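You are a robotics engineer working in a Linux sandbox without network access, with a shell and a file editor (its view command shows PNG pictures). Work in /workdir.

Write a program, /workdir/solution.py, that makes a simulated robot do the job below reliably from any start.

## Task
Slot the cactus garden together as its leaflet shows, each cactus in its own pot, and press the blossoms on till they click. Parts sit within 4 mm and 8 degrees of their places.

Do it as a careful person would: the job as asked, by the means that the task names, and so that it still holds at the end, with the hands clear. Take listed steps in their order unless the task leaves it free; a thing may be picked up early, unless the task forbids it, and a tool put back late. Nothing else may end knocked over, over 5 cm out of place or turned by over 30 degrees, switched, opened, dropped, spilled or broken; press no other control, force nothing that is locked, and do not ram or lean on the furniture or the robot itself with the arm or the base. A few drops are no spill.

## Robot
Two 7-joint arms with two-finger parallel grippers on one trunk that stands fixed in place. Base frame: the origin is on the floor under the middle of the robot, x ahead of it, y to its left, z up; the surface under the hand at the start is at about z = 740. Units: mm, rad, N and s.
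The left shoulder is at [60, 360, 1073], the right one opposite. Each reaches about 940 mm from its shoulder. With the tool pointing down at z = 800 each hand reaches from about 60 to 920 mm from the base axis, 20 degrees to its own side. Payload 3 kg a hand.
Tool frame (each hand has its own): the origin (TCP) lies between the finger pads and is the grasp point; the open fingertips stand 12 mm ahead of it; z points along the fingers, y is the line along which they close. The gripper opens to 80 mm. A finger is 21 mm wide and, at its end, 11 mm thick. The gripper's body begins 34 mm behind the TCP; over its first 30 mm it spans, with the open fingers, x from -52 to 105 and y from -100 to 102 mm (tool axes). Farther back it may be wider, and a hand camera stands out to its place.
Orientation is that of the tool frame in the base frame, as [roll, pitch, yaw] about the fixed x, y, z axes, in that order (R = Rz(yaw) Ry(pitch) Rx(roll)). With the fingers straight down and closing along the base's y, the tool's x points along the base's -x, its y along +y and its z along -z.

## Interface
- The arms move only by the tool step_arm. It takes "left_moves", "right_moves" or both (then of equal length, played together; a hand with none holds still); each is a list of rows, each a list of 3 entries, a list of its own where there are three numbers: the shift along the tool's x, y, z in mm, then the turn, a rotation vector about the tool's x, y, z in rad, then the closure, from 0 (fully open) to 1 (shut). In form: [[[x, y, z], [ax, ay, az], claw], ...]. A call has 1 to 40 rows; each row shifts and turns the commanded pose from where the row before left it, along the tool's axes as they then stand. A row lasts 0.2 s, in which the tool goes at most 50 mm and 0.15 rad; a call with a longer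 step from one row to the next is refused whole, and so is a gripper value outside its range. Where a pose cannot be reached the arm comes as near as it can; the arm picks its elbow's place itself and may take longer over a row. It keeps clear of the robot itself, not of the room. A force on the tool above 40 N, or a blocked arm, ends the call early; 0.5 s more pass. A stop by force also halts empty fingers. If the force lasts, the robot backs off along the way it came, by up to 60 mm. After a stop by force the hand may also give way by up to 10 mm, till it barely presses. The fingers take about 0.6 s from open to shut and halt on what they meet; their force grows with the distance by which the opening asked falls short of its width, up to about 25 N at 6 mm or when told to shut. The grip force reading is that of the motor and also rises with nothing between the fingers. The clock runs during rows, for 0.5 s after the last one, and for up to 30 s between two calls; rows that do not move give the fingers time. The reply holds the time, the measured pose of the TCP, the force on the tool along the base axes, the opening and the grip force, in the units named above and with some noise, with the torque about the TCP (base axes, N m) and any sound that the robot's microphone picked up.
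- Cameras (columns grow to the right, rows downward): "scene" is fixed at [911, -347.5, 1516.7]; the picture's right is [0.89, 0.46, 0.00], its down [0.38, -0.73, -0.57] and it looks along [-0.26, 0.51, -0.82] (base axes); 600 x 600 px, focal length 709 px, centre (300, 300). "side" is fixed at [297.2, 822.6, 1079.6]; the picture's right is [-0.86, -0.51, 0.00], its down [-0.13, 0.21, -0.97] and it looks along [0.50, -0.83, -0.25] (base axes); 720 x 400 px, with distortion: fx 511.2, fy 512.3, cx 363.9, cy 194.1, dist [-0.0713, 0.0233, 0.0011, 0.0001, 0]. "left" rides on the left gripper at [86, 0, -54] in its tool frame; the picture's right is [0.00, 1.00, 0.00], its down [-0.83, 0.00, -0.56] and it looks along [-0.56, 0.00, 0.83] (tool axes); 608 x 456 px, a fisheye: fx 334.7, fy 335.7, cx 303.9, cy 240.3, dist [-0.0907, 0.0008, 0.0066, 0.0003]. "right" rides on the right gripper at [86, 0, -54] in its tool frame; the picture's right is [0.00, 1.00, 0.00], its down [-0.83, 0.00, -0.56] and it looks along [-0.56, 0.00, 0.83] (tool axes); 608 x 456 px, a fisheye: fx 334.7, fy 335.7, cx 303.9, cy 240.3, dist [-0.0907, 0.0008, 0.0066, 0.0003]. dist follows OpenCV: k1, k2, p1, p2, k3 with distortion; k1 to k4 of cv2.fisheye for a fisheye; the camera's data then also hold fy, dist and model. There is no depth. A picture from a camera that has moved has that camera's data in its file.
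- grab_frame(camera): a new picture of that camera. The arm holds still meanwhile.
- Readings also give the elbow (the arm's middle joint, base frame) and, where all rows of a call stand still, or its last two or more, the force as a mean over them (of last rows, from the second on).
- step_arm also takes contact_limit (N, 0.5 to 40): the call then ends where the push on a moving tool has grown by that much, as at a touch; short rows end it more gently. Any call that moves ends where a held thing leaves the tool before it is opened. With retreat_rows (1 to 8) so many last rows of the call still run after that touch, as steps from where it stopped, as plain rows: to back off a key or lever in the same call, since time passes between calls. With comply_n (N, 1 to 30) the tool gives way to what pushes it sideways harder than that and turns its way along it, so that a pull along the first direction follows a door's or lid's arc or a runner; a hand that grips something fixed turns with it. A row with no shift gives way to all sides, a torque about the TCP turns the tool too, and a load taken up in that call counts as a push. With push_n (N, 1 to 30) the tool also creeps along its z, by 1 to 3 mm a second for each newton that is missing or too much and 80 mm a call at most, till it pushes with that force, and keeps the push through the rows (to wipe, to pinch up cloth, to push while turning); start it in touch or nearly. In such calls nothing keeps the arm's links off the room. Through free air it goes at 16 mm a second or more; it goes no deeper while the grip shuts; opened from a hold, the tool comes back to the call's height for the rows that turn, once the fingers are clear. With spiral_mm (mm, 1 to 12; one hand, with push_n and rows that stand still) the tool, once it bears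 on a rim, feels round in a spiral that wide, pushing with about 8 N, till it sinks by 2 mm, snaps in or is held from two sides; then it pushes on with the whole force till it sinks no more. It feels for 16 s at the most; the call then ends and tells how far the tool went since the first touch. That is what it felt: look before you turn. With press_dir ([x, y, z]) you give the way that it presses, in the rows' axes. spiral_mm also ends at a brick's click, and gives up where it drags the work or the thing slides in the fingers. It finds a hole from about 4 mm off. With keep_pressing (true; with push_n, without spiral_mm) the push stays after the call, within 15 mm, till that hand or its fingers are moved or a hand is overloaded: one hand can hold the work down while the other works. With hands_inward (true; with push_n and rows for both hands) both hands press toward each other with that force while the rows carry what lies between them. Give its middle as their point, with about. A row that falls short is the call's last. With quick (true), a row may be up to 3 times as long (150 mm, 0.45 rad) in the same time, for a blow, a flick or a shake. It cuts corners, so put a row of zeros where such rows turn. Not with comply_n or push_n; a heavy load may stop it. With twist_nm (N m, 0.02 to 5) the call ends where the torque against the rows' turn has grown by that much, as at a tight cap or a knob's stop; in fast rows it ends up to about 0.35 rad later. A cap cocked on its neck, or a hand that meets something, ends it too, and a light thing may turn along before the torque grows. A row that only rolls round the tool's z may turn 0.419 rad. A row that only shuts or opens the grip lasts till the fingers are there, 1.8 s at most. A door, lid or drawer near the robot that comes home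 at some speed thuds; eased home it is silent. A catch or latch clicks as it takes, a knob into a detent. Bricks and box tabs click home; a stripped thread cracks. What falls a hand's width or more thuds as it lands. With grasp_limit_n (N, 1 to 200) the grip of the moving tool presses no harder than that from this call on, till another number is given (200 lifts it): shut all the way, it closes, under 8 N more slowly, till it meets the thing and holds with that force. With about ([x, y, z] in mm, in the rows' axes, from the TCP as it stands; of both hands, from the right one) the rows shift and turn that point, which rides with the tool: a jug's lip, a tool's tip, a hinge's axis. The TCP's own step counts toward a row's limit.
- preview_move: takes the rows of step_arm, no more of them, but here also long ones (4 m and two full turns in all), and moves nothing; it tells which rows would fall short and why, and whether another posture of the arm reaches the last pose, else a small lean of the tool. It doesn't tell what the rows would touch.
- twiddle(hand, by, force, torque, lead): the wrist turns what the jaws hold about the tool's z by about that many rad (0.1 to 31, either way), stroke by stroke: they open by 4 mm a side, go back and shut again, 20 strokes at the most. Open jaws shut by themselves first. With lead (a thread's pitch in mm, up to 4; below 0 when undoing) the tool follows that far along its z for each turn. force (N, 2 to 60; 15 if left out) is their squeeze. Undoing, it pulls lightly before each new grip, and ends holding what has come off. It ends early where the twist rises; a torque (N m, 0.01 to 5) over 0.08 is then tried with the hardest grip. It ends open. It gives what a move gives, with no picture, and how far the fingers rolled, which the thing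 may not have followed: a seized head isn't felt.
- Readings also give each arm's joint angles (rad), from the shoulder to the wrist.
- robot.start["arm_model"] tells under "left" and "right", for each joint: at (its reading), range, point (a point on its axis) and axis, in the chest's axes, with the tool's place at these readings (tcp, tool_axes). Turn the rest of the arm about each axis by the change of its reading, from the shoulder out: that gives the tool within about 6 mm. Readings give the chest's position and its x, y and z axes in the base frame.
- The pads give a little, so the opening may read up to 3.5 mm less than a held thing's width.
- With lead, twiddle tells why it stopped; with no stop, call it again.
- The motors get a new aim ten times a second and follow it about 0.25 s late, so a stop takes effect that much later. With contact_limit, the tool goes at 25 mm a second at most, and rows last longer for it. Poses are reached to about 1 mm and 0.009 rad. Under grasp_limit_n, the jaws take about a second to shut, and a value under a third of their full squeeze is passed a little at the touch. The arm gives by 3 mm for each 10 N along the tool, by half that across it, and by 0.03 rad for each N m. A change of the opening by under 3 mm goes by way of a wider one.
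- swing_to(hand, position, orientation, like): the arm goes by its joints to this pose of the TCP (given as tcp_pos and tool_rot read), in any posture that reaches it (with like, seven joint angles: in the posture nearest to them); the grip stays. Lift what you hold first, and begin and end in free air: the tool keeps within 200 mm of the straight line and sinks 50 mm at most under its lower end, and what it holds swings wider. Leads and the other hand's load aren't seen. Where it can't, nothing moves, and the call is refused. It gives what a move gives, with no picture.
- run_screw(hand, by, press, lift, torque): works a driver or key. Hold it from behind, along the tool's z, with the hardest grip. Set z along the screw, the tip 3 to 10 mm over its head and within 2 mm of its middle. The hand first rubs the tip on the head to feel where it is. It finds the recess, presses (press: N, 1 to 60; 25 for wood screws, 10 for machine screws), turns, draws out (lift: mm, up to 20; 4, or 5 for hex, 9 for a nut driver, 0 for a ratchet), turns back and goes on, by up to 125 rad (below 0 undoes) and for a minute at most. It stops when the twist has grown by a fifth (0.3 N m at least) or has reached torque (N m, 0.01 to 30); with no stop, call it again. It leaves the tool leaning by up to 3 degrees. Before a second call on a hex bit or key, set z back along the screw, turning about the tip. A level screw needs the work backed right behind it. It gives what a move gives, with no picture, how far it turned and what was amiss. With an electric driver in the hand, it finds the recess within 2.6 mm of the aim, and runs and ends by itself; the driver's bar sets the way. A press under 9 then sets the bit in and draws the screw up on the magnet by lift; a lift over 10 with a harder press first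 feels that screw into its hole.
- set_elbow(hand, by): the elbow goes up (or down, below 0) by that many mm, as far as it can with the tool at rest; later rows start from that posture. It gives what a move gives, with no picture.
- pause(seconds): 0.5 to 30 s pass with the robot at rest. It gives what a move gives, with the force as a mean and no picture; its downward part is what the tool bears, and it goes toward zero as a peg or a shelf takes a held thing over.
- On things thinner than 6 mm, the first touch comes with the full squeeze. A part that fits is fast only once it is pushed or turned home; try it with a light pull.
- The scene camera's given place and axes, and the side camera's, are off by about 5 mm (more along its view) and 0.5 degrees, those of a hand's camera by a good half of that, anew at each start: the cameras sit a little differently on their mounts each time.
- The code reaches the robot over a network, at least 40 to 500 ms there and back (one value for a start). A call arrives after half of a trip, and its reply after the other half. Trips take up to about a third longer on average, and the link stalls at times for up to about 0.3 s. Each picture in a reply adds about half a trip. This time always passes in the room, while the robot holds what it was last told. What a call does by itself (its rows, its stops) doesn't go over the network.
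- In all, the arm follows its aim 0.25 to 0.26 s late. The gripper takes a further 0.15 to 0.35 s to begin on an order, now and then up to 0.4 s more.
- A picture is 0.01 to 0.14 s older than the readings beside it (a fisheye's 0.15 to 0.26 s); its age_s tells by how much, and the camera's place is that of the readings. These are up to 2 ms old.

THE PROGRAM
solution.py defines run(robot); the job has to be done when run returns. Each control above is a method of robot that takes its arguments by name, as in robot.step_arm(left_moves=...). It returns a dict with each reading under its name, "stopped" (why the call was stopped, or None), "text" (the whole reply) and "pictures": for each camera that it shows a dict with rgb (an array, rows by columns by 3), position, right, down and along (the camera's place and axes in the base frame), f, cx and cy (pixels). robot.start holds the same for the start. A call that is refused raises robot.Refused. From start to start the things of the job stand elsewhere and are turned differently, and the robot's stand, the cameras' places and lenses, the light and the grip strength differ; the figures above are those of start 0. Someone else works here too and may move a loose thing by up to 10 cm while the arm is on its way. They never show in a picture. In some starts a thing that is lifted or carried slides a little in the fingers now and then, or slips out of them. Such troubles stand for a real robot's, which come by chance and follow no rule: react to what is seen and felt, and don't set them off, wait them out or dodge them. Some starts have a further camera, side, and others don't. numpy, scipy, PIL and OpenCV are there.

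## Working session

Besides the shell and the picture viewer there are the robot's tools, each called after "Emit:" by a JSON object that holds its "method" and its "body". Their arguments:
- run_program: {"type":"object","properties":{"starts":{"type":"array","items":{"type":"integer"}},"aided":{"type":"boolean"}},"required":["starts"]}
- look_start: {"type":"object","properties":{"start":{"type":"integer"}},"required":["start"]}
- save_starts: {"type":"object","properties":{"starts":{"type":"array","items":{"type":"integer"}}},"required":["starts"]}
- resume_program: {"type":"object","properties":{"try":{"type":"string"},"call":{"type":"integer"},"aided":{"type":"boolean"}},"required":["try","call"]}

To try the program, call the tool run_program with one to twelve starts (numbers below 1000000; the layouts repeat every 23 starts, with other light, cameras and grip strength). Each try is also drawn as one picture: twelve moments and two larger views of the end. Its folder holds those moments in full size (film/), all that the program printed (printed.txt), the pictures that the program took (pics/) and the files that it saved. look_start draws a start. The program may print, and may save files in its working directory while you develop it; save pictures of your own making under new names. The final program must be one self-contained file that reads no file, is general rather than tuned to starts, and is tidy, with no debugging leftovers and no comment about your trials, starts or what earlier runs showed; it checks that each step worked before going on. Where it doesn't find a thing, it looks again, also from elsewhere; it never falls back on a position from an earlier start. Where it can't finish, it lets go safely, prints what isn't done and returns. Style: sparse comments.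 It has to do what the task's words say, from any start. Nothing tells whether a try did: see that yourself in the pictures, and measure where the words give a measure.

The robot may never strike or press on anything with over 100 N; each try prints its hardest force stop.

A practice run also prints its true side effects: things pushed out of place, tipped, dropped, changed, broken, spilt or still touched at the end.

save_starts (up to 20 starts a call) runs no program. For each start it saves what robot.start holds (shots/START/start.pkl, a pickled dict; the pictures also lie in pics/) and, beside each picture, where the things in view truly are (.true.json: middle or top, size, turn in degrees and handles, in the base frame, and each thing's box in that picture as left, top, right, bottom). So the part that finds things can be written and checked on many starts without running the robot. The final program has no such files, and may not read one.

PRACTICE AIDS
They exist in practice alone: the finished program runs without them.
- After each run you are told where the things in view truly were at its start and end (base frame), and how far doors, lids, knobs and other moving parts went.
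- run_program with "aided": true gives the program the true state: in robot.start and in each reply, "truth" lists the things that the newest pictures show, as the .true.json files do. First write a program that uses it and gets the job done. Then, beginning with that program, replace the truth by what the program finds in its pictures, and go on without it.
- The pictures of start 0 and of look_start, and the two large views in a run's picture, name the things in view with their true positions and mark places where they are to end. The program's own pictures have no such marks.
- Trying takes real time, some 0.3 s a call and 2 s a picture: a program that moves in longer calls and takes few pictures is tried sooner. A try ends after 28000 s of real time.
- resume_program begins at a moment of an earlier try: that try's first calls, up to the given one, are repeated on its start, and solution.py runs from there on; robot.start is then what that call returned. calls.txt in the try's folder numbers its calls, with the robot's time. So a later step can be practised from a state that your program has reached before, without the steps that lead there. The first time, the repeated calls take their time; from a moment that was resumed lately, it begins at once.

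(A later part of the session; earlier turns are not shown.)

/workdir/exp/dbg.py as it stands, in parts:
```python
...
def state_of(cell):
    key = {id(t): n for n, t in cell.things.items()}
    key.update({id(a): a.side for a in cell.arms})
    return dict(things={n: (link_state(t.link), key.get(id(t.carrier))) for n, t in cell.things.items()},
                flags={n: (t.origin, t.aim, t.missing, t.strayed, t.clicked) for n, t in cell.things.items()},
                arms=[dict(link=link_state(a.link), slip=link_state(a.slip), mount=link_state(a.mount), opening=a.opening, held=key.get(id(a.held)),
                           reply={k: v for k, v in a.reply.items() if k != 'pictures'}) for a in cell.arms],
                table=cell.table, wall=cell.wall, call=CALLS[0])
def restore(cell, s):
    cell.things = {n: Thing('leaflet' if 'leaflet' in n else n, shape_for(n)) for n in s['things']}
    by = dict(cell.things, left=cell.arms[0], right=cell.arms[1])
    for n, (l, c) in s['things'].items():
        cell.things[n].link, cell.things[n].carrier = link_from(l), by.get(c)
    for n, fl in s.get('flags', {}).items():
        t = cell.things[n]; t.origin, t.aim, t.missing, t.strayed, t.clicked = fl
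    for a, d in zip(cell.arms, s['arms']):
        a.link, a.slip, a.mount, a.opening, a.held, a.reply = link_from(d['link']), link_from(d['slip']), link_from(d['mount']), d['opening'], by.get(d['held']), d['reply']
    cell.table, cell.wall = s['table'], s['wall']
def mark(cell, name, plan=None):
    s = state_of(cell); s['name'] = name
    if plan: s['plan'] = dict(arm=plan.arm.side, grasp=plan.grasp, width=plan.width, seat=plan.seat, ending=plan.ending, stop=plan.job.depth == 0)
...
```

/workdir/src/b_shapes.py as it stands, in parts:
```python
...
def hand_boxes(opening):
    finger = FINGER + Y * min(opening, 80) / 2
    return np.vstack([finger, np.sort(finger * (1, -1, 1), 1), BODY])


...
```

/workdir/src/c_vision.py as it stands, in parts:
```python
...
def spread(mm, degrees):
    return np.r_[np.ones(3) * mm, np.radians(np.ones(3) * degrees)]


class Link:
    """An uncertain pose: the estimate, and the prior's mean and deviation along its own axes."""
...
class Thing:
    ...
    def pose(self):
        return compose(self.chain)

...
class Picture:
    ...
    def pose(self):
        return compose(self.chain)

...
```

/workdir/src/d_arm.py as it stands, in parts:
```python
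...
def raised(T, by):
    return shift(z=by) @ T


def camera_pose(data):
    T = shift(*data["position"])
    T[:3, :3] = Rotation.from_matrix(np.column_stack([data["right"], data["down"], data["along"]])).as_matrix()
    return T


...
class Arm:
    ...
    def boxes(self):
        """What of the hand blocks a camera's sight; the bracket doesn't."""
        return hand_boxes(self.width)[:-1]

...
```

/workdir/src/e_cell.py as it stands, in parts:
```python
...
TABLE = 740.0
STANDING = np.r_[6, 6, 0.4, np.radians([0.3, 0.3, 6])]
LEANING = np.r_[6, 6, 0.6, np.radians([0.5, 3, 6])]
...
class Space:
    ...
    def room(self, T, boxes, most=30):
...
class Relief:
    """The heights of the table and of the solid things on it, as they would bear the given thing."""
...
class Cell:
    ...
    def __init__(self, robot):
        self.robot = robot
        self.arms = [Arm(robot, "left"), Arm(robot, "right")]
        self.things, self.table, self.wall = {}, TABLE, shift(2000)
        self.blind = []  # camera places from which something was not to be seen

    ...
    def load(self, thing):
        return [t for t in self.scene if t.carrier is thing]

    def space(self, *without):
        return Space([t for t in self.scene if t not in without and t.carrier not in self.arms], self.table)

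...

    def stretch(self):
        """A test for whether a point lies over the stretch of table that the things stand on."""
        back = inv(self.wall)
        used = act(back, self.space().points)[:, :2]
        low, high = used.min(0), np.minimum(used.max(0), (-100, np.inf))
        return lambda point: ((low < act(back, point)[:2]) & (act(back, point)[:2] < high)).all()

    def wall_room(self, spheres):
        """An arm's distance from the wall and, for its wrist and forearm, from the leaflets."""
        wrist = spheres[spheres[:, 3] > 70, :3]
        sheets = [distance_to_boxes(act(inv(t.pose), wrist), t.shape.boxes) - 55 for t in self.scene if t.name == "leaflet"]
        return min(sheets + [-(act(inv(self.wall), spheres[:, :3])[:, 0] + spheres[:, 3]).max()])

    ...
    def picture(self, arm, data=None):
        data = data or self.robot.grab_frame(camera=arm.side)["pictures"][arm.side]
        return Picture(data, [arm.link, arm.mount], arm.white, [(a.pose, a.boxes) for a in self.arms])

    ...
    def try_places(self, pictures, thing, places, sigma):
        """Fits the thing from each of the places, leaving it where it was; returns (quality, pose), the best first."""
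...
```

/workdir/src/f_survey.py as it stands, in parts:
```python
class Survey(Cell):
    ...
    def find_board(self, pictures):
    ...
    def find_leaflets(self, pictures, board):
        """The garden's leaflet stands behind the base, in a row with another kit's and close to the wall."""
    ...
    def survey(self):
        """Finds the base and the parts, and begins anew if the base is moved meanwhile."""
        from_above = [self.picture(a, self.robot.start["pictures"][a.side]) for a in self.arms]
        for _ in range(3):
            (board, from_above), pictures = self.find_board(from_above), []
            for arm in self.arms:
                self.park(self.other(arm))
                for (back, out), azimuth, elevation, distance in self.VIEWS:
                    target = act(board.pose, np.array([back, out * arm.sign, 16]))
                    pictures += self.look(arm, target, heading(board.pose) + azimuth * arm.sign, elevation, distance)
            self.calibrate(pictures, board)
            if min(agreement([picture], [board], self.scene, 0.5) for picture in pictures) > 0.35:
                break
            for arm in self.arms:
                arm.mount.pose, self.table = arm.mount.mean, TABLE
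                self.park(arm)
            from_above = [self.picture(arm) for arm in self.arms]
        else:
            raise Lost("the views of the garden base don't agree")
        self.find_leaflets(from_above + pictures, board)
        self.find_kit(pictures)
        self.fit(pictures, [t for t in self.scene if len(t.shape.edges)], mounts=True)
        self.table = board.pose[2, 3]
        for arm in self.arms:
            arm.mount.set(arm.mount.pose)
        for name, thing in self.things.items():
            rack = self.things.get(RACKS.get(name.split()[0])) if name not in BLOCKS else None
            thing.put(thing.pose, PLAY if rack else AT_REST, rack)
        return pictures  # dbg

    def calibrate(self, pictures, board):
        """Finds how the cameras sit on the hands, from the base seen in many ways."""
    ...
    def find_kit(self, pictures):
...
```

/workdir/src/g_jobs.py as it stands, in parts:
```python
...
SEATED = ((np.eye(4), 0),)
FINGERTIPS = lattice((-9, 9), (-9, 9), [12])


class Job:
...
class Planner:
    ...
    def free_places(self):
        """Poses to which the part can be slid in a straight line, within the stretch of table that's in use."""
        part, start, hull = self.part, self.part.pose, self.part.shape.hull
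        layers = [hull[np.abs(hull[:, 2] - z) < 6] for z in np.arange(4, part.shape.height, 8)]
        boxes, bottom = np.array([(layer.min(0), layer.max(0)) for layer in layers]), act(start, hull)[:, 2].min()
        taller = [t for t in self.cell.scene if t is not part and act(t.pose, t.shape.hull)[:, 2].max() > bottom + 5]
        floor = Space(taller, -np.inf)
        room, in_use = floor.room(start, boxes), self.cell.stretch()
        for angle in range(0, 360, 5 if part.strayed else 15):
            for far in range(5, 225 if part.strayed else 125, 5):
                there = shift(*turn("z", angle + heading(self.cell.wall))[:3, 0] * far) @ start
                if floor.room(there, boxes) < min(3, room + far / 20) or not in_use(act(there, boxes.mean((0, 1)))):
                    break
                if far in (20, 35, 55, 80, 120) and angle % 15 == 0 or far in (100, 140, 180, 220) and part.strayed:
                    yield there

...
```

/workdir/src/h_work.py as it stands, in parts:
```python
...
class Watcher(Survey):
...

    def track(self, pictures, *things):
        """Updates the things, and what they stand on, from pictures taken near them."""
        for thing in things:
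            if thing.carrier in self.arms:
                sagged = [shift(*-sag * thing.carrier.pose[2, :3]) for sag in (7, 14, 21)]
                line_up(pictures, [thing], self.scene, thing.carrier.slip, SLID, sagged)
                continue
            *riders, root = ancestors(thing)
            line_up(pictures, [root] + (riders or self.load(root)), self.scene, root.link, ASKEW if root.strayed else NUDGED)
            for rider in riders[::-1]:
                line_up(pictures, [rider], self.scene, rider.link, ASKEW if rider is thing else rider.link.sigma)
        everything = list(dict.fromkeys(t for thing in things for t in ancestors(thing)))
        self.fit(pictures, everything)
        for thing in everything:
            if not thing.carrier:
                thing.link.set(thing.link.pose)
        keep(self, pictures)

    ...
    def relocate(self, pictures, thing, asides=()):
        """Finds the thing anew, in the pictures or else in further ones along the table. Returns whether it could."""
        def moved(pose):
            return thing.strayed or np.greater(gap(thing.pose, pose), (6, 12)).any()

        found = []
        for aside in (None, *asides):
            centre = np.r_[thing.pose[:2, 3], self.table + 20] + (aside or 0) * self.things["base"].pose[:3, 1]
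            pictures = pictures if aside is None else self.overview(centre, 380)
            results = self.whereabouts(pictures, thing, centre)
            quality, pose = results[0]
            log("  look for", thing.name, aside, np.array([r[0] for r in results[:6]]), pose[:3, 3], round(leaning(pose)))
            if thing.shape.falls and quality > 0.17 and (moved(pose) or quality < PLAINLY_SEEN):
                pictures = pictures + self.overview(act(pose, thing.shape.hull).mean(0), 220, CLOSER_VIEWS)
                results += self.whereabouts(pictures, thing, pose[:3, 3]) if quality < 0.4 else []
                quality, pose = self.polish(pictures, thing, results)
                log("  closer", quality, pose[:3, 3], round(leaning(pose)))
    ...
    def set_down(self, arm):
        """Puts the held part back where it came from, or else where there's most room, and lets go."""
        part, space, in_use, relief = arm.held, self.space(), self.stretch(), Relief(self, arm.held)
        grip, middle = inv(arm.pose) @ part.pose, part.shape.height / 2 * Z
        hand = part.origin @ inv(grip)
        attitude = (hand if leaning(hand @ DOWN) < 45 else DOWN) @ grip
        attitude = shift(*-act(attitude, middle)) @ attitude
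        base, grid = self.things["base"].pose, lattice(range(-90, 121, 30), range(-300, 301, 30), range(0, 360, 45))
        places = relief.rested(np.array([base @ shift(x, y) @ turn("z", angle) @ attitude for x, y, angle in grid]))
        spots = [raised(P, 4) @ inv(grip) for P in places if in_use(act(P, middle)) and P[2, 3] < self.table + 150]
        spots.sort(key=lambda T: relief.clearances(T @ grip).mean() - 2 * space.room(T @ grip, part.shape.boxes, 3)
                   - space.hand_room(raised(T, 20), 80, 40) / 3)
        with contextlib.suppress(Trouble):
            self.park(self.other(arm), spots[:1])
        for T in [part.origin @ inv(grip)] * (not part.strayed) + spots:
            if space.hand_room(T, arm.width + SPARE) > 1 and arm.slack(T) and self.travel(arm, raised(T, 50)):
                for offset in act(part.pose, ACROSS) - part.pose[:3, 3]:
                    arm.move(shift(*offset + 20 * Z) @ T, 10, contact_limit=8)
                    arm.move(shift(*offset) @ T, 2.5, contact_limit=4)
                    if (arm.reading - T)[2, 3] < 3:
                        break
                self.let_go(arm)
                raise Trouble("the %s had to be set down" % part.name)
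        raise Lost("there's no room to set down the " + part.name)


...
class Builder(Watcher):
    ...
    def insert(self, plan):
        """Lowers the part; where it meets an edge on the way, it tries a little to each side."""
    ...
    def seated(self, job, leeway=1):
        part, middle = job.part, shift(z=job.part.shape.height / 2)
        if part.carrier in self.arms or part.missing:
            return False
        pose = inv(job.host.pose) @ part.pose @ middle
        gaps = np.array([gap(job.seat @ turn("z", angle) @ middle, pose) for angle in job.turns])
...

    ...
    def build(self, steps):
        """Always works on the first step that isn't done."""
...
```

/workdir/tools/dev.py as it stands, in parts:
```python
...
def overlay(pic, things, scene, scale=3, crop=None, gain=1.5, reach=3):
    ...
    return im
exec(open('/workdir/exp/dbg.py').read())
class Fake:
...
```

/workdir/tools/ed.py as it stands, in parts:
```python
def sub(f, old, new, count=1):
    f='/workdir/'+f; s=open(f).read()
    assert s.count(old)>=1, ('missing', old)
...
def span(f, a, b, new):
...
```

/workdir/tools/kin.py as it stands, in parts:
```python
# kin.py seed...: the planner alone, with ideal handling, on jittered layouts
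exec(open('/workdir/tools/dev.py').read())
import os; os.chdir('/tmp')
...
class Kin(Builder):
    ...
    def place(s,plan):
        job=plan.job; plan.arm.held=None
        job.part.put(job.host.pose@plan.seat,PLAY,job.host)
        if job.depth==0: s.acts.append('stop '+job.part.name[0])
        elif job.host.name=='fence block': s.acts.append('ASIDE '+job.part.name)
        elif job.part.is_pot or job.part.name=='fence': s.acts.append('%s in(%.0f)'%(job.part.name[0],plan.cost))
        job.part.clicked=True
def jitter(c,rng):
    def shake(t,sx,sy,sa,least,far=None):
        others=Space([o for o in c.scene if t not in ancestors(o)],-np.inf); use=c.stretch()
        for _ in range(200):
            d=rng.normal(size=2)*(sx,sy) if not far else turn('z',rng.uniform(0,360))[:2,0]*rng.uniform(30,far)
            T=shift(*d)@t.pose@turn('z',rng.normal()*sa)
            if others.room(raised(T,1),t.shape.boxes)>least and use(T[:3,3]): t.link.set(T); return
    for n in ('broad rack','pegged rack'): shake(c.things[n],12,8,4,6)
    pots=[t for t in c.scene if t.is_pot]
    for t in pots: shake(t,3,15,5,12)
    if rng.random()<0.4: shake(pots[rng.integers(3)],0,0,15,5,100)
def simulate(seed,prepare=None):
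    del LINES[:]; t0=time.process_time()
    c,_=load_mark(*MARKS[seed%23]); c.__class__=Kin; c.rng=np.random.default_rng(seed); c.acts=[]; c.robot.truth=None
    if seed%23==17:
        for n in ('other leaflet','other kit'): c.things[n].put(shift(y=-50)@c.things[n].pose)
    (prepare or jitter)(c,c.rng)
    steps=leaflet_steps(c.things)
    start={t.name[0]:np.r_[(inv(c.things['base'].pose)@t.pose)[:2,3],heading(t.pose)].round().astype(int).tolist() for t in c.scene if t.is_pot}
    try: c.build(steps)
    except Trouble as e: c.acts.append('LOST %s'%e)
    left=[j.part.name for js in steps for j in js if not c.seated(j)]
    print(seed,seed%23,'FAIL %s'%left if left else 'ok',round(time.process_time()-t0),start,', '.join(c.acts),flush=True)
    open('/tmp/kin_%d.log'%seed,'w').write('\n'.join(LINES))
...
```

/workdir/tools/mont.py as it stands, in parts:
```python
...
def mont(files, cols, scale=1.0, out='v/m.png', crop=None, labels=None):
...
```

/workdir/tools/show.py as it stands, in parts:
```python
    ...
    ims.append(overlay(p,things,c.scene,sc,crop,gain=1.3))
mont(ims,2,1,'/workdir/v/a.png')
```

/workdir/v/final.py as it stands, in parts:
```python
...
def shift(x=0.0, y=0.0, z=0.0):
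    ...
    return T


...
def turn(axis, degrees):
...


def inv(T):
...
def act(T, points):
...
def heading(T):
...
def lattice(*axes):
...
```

```bash
cd /workdir && export OMP_NUM_THREADS=1 OPENBLAS_NUM_THREADS=1 && python3 - <<'E'
import sys; sys.path.insert(0,'tools')
from ed import *
# the table's stretch is fixed at the survey, and slides keep well inside it
span('src/e_cell.py','    def stretch(self):','    def wall_room(self','''    def measure_stretch(self):
        """Notes the stretch of table that the things stand on; beyond it there may be an edge."""
        used = act(inv(self.wall), self.space().points)[:, :2]
        self.stretch = used.min(0), np.minimum(used.max(0), (-80, np.inf))

    def inset(self, point):
        """How far a point lies within that stretch."""
        (low, high), point = self.stretch, act(inv(self.wall), point)[:2]
        return min(*point - low, *high - point)

''')
sub('src/e_cell.py',"self.things, self.table, self.wall = {}, TABLE, shift(2000)","self.things, self.table, self.wall, self.stretch = {}, TABLE, shift(2000), None")
sub('src/f_survey.py',"        self.table = board.pose[2, 3]\n        for arm in self.arms:\n","        self.table = board.pose[2, 3]\n        self.measure_stretch()\n        for arm in self.arms:\n")
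sub('src/g_jobs.py',"        room, in_use = floor.room(start, boxes), self.cell.stretch()\n","        room, middle = floor.room(start, boxes), boxes.mean((0, 1))\n        inset = min(BRINK, self.cell.inset(act(start, middle)))\n")
sub('src/g_jobs.py',"or not in_use(act(there, boxes.mean((0, 1)))):","or self.cell.inset(act(there, middle)) < inset - 0.5:")
sub('src/g_jobs.py',"FINGERTIPS = lattice((-9, 9), (-9, 9), [12])\n","FINGERTIPS = lattice((-9, 9), (-9, 9), [12])\nBRINK = 20.0  # the least way from a part's middle to where the table may end\n")
sub('src/h_work.py',"part, space, in_use, relief = arm.held, self.space(), self.stretch(), Relief(self, arm.held)","part, space, relief = arm.held, self.space(), Relief(self, arm.held)")
sub('src/h_work.py',"        spots = [raised(P, 4) @ inv(grip) for P in places if in_use(act(P, middle)) and P[2, 3] < self.table + 150]\n","        spots = [raised(P, 4) @ inv(grip) for P in places\n                 if self.inset(act(P, middle)) > BRINK and P[2, 3] < self.table + 150]\n")
sub('exp/dbg.py',"    cell.table, cell.wall = s['table'], s['wall']\n","    cell.table, cell.wall = s['table'], s['wall']\n    cell.measure_stretch()\n")
sub('tools/kin.py',"; use=c.stretch()","; use=lambda p: c.inset(p)>25")
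sub('tools/kin.py',"    if rng.random()<0.4: shake(pots[rng.integers(3)],0,0,15,5,100)","    c.measure_stretch()")
sub('tools/kin.py',"for t in pots: shake(t,3,15,5,12)","for t in pots: shake(t,1.5,1.5,1,3)")
sub('tools/kin.py',"shake(c.things[n],12,8,4,6)","shake(c.things[n],0.7,0.7,0.3,1)")
sub('tools/kin.py',"    try: c.build(steps)","    c.inspect=lambda jobs: True\n    _done=c.done; c.done=lambda j: _done(j) or any(j in js for js in steps[2:])\n    try: c.build(steps)")
sub('tools/kin.py',"for js in steps for j in js if not c.seated(j)]","for js in steps[:2] for j in js if not c.seated(j)]")
E
(python3 tools/kin.py 11 5 7 20 22 10 34 0 2 12 14 > /tmp/kinA.txt 2>&1 &)
cat > tools/replay.py <<'E'
exec(open('/workdir/tools/dev.py').read())
import os; os.chdir('/tmp')
def log(*a): print(*[round(float(x), 2) if isinstance(x, (float, np.floating)) else x for x in a],flush=True)
def keep(*a): pass
def stored(c,run,name):
    side='left' if 'left' in name else 'right'; arm=c.arms[side=='right']
    d=json.load(open(f'/workdir/runs/{run}/pics/{name}.json')); d['rgb']=cv2.imread(f'/workdir/runs/{run}/pics/{name}.png')[:,:,::-1].copy()
    d={k:np.array(v) if isinstance(v,list) else v for k,v in d.items()}
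    hand=camera_pose(d)@inv(c.nominal[side])
    return Picture(d,[Link(hand,spread(0.5,0.15)),arm.mount],arm.white,[(hand,hand_boxes(80)[:-1])])
def replay(run,start,count=14):
    c=Builder(Fake(f'/workdir/shots/{start}/start.pkl')); c.nominal={a.side:a.mount.pose.copy() for a in c.arms}
    names=[os.path.basename(f)[:-4] for f in sorted(glob.glob(f'/workdir/runs/{run}/pics/*.png')) if not os.path.basename(f).startswith('000')]
    above=[c.picture(a,c.robot.start['pictures'][a.side]) for a in c.arms]
    board,above=c.find_board(above); pics=[stored(c,run,n) for n in names[:count]]; rest=names[count:]
    def overview(*a,**k):
        print('overview',rest[:3]); out=[stored(c,run,n) for n in rest[:3]]; del rest[:3]; return out
    c.overview=overview
    c.calibrate(pics,board); c.find_leaflets(above+pics,board); c.find_kit(pics)
    return c,pics
E
cat > /tmp/t5.py <<'E'
exec(open('/workdir/tools/replay.py').read())
c,pics=replay('044_start148',148,13)
for n,t in c.things.items(): print(n,t.pose[:3,3],round(heading(t.pose),1))
blk,f=c.things['fence block'],c.things['fence']
T=shift(484,-264,c.table)@turn('z',44)
for d in (0,-20,20,-40,40,-60,60):
    q,P=c.try_places(pics,blk,[T@shift(y=d)],STANDING)[0]; q2,P2=c.try_places(pics,f,[T@shift(0,d,6)],LEANING)[0]
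    print(d,round(q,3),(inv(T)@P)[:2,3],round(q2,3),(inv(T)@P2)[:2,3])
mont([overlay(p,[blk,f],c.scene,0.7,gain=1.3) for p in pics],4,1,'/workdir/v/a.png')
pickle.dump((state_of(c)),open('/tmp/s148.pkl','wb'))
E
time python3 /tmp/t5.py
```

```text
leaflet [ 681.47 -122.61  744.  ] 45.65 [318.91 231.78 744.  ] [0.16, 0.25]
leaflet [ 683.01 -119.07  743.15] 45.03 [1135.07 -570.7   743.15] [0.48, 0.09]
find fence block [0.34, 0.33, 0.32, 0.1] [ 456.97 -233.15  739.88]
find pegged tall [0.39, 0.17] [ 776.51 -378.32  743.72]
base [ 580.14 -219.88  739.16] 44.8
leaflet [ 683.01 -119.07  743.15] 45.0
other leaflet [1135.07 -570.7   743.15] 45.0
other kit [1135.07 -570.7   739.15] 45.0
pegged rack [ 711.83 -383.55  739.03] 44.9
broad rack [406.07 -59.04 739.07] 53.9
fence block [ 456.97 -233.15  739.88] 43.1
fence [ 468.74 -247.36  745.1 ] 43.4
broad round [382.45 -91.42 742.87] 54.0
broad tall [458.78  13.92 742.36] 53.8
broad paddle [420.53 -39.06 743.22] -125.8
pegged round [ 717.63 -318.61  743.2 ] -45.0
pegged tall [ 776.51 -378.32  743.72] -45.1
pegged paddle [ 747.57 -348.53  743.03] 134.8
sign [ 352.93 -131.5   751.31] -126.1
blossom 0 [ 665.66 -372.93  760.66] -75.8
blossom 1 [ 721.99 -429.59  760.75] -15.6
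blossom 2 [ 667.7  -427.28  760.77] 164.0
blue pot [ 844.32 -320.66  739.27] 53.5
orange pot [531.67 102.85 739.03] -35.6
cream pot [ 608.86 -116.12  739.36] 46.0
0 0.438 [ 1.31 -0.24] 0.515 [ 0.3  -0.47]
-20 0.438 [ 1.26 -0.24] 0.441 [  0.05 -23.46]
20 0.337 [ 2.93 18.45] 0.457 [ 0.57 22.56]
-40 0.325 [  0.36 -43.48] 0.401 [ -0.19 -46.45]
40 0.347 [ 3.87 42.38] 0.424 [ 0.83 45.57]
-60 0.255 [ -0.18 -73.46] 0.378 [ -0.4  -69.47]
60 0.329 [ 2.8  51.81] 0.398 [ 1.08 68.59]
real	0m56.992s
user	0m55.731s
sys	0m0.320s
```

```bash
cd /workdir; cat /tmp/kinA.txt | tail -40; ps aux | grep kin.py | head; wc -l src/*; cat /tmp/t5.py
```

```text
agent     9822  0.0  0.0   4320  2592 ?        S    03:12   0:00 grep kin.py
    77 src/a_math.py
   237 src/b_shapes.py
   378 src/c_vision.py
   263 src/d_arm.py
   269 src/e_cell.py
   117 src/f_survey.py
   450 src/g_jobs.py
   651 src/h_work.py
  2442 total
exec(open('/workdir/tools/replay.py').read())
c,pics=replay('044_start148',148,13)
for n,t in c.things.items(): print(n,t.pose[:3,3],round(heading(t.pose),1))
blk,f=c.things['fence block'],c.things['fence']
T=shift(484,-264,c.table)@turn('z',44)
for d in (0,-20,20,-40,40,-60,60):
    q,P=c.try_places(pics,blk,[T@shift(y=d)],STANDING)[0]; q2,P2=c.try_places(pics,f,[T@shift(0,d,6)],LEANING)[0]
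    print(d,round(q,3),(inv(T)@P)[:2,3],round(q2,3),(inv(T)@P2)[:2,3])
mont([overlay(p,[blk,f],c.scene,0.7,gain=1.3) for p in pics],4,1,'/workdir/v/a.png')
pickle.dump((state_of(c)),open('/tmp/s148.pkl','wb'))
```

```bash
cd /workdir; cat src/f_survey.py
```

```text
class Survey(Cell):
    # target (back, out), azimuth (outward), elevation, distance
    VIEWS = [((0, 40), -70, 55, 270), ((0, 0), -115, 62, 260), ((0, 40), 0, 78, 250),
             ((10, 110), -15, 38, 310), ((60, 200), 45, 58, 290), ((110, 270), 5, 72, 290),
             ((0, 120), 75, 45, 290)]

    def find_board(self, pictures):
        board, self.things = Thing("base", board_shape()), {}
        for attempt in range(4):
            if self.find(pictures, board, shift(650), (280, 550), 0, np.r_[8, 8, 3, STANDING[3:]], 0.25):
                break
            pictures = []
            for arm in self.arms:
                arm.move(shift(480 + 40 * attempt, arm.sign * (330 - 50 * attempt), 1100) @ DOWN)
                pictures.append(self.picture(arm))
        else:
            raise Lost("the garden base is not to be seen")
        if board.pose[:2, 0] @ board.pose[:2, 3] < 0:
            board.link.set(board.pose @ turn("z", 180))
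        self.find_leaflets(pictures, board)
        return board, pictures

    def find_leaflets(self, pictures, board):
        """The garden's leaflet stands behind the base, in a row with another kit's and close to the wall."""
        along, up, lean = spaced(-200, 200, 16), spaced(20, 130, 8), turn("y", -60)
        edges = [np.vstack([lattice([d], along, [0]), lattice(up, [d - 210, 210 - d], [0])]) for d in (4, -5)]

        def best(centre, angles, backs, sides, neighbours=(0,), count=None):
            places = np.array([centre @ turn("z", a) @ shift(x, y) for a, x, y in lattice(angles, backs, sides)])
            scores = sum(brighter(pictures, edges[0][:count], edges[1][:count], places @ shift(y=y) @ lean)
                         for y in neighbours)
            return scores.max(), places[scores.argmax()]

        own = shift(*board.pose[:2, 3], self.table + 4) @ turn("z", heading(board.pose))
        own = best(own, spaced(-8, 8, 0.7), spaced(110, 190, 2), [0], count=len(along))[1]
        own = best(own, [0], [0], spaced(-200, 200, 3))[1]
        rows = []
        for side in (-1, 1):
            row = best(own, spaced(-3, 3, 0.3), spaced(-6, 6, 2), (-3, 0, 3), (0, 660 * side))[1]
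            rows.append((*best(row, [0], [0], side * spaced(480, 900, 3)), row))
        score, other, own = best_first(rows)[0]
        log("leaflet", own[:3, 3], heading(own), other[:3, 3], [round(float(r[0]), 2) for r in rows])
        self.wall = own @ shift(195)
        self.things["leaflet"] = Thing("leaflet", leaflet_shape(), own @ lean)
        self.things["other leaflet"] = Thing("leaflet", leaflet_shape(), other @ lean)
        self.things["other kit"] = Thing("other kit", neighbour_shape(), raised(other, -4))
        if score < 0.3:
            del self.things["other leaflet"], self.things["other kit"]

    def survey(self):
        """Finds the base and the parts, and begins anew if the base is moved meanwhile."""
        from_above = [self.picture(a, self.robot.start["pictures"][a.side]) for a in self.arms]
        for _ in range(3):
            (board, from_above), pictures = self.find_board(from_above), []
            for arm in self.arms:
                self.park(self.other(arm))
                for (back, out), azimuth, elevation, distance in self.VIEWS:
                    target = act(board.pose, np.array([back, out * arm.sign, 16]))
                    pictures += self.look(arm, target, heading(board.pose) + azimuth * arm.sign, elevation, distance)
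            self.calibrate(pictures, board)
            if min(agreement([picture], [board], self.scene, 0.5) for picture in pictures) > 0.35:
                break
            for arm in self.arms:
                arm.mount.pose, self.table = arm.mount.mean, TABLE
                self.park(arm)
            from_above = [self.picture(arm) for arm in self.arms]
        else:
            raise Lost("the views of the garden base don't agree")
        self.find_leaflets(from_above + pictures, board)
        self.find_kit(pictures)
        self.fit(pictures, [t for t in self.scene if len(t.shape.edges)], mounts=True)
        self.table = board.pose[2, 3]
        self.measure_stretch()
        for arm in self.arms:
            arm.mount.set(arm.mount.pose)
        for name, thing in self.things.items():
            rack = self.things.get(RACKS.get(name.split()[0])) if name not in BLOCKS else None
            thing.put(thing.pose, PLAY if rack else AT_REST, rack)
        return pictures  # dbg

    def calibrate(self, pictures, board):
        """Finds how the cameras sit on the hands, from the base seen in many ways."""
        board.link.sigma = np.r_[10, 10, 2, np.radians([0.1, 0.1, 5])]
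        board.link.set(shift(*board.pose[:2, 3], TABLE) @ turn("z", heading(board.pose)))
        for wide in (spread(6, 0.5), spread(2, 0.2)):
            for picture in pictures:
                hand = picture.chain[0]
                hand.pose = hand.mean
                align([picture], [board], self.scene, hand, wide, 30)
            self.fit(pictures, [board], mounts=True)
        self.table = board.pose[2, 3]
        turned = self.try_places(pictures, board, [board.pose, board.pose @ turn("z", 180)], STANDING)
        board.link.set(turned[0][1], STANDING)

    def find_kit(self, pictures):
        def locate(name, shape, centre, extent, height=0, sigma=STANDING):
            thing = Thing(name, shape)
            for side in (0, 0.6, -0.6, None):
                if self.find(pictures, thing, centre, extent, height, sigma, 0.32 if side == 0 else 0.25):
                    return thing.pose
                if side is not None:
                    pictures.extend(self.overview(act(centre, side * extent[1] * Y)))
            raise Lost("the %s is not to be found" % name)

        garden = self.things["base"].pose
        racks = {name: locate(name, block_shape(*size), garden, (190, 400)) for name, size in BLOCKS.items()}
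        locate("fence", plate_shape("fence", "white", 10), racks["fence block"], (5, 5), 6, LEANING)
        for kind, cactus in itertools.product(("broad", "pegged"), CACTI):
            name = kind + " " + cactus
            locate(name, plate_shape(name, cactus, 24), racks[kind + " rack"], (110, 60), 4, LEANING)
        locate("sign", plate_shape("sign", "yellow", 10), racks["broad rack"], (110, 60), 12, LEANING)
        for i in range(3):
            locate("blossom %d" % i, blossom_shape(), racks["pegged rack"], (90, 70), 22)
        for colour in POCKETS:
            locate(colour + " pot", pot_shape(colour), garden @ shift(50), (220, 450))
```

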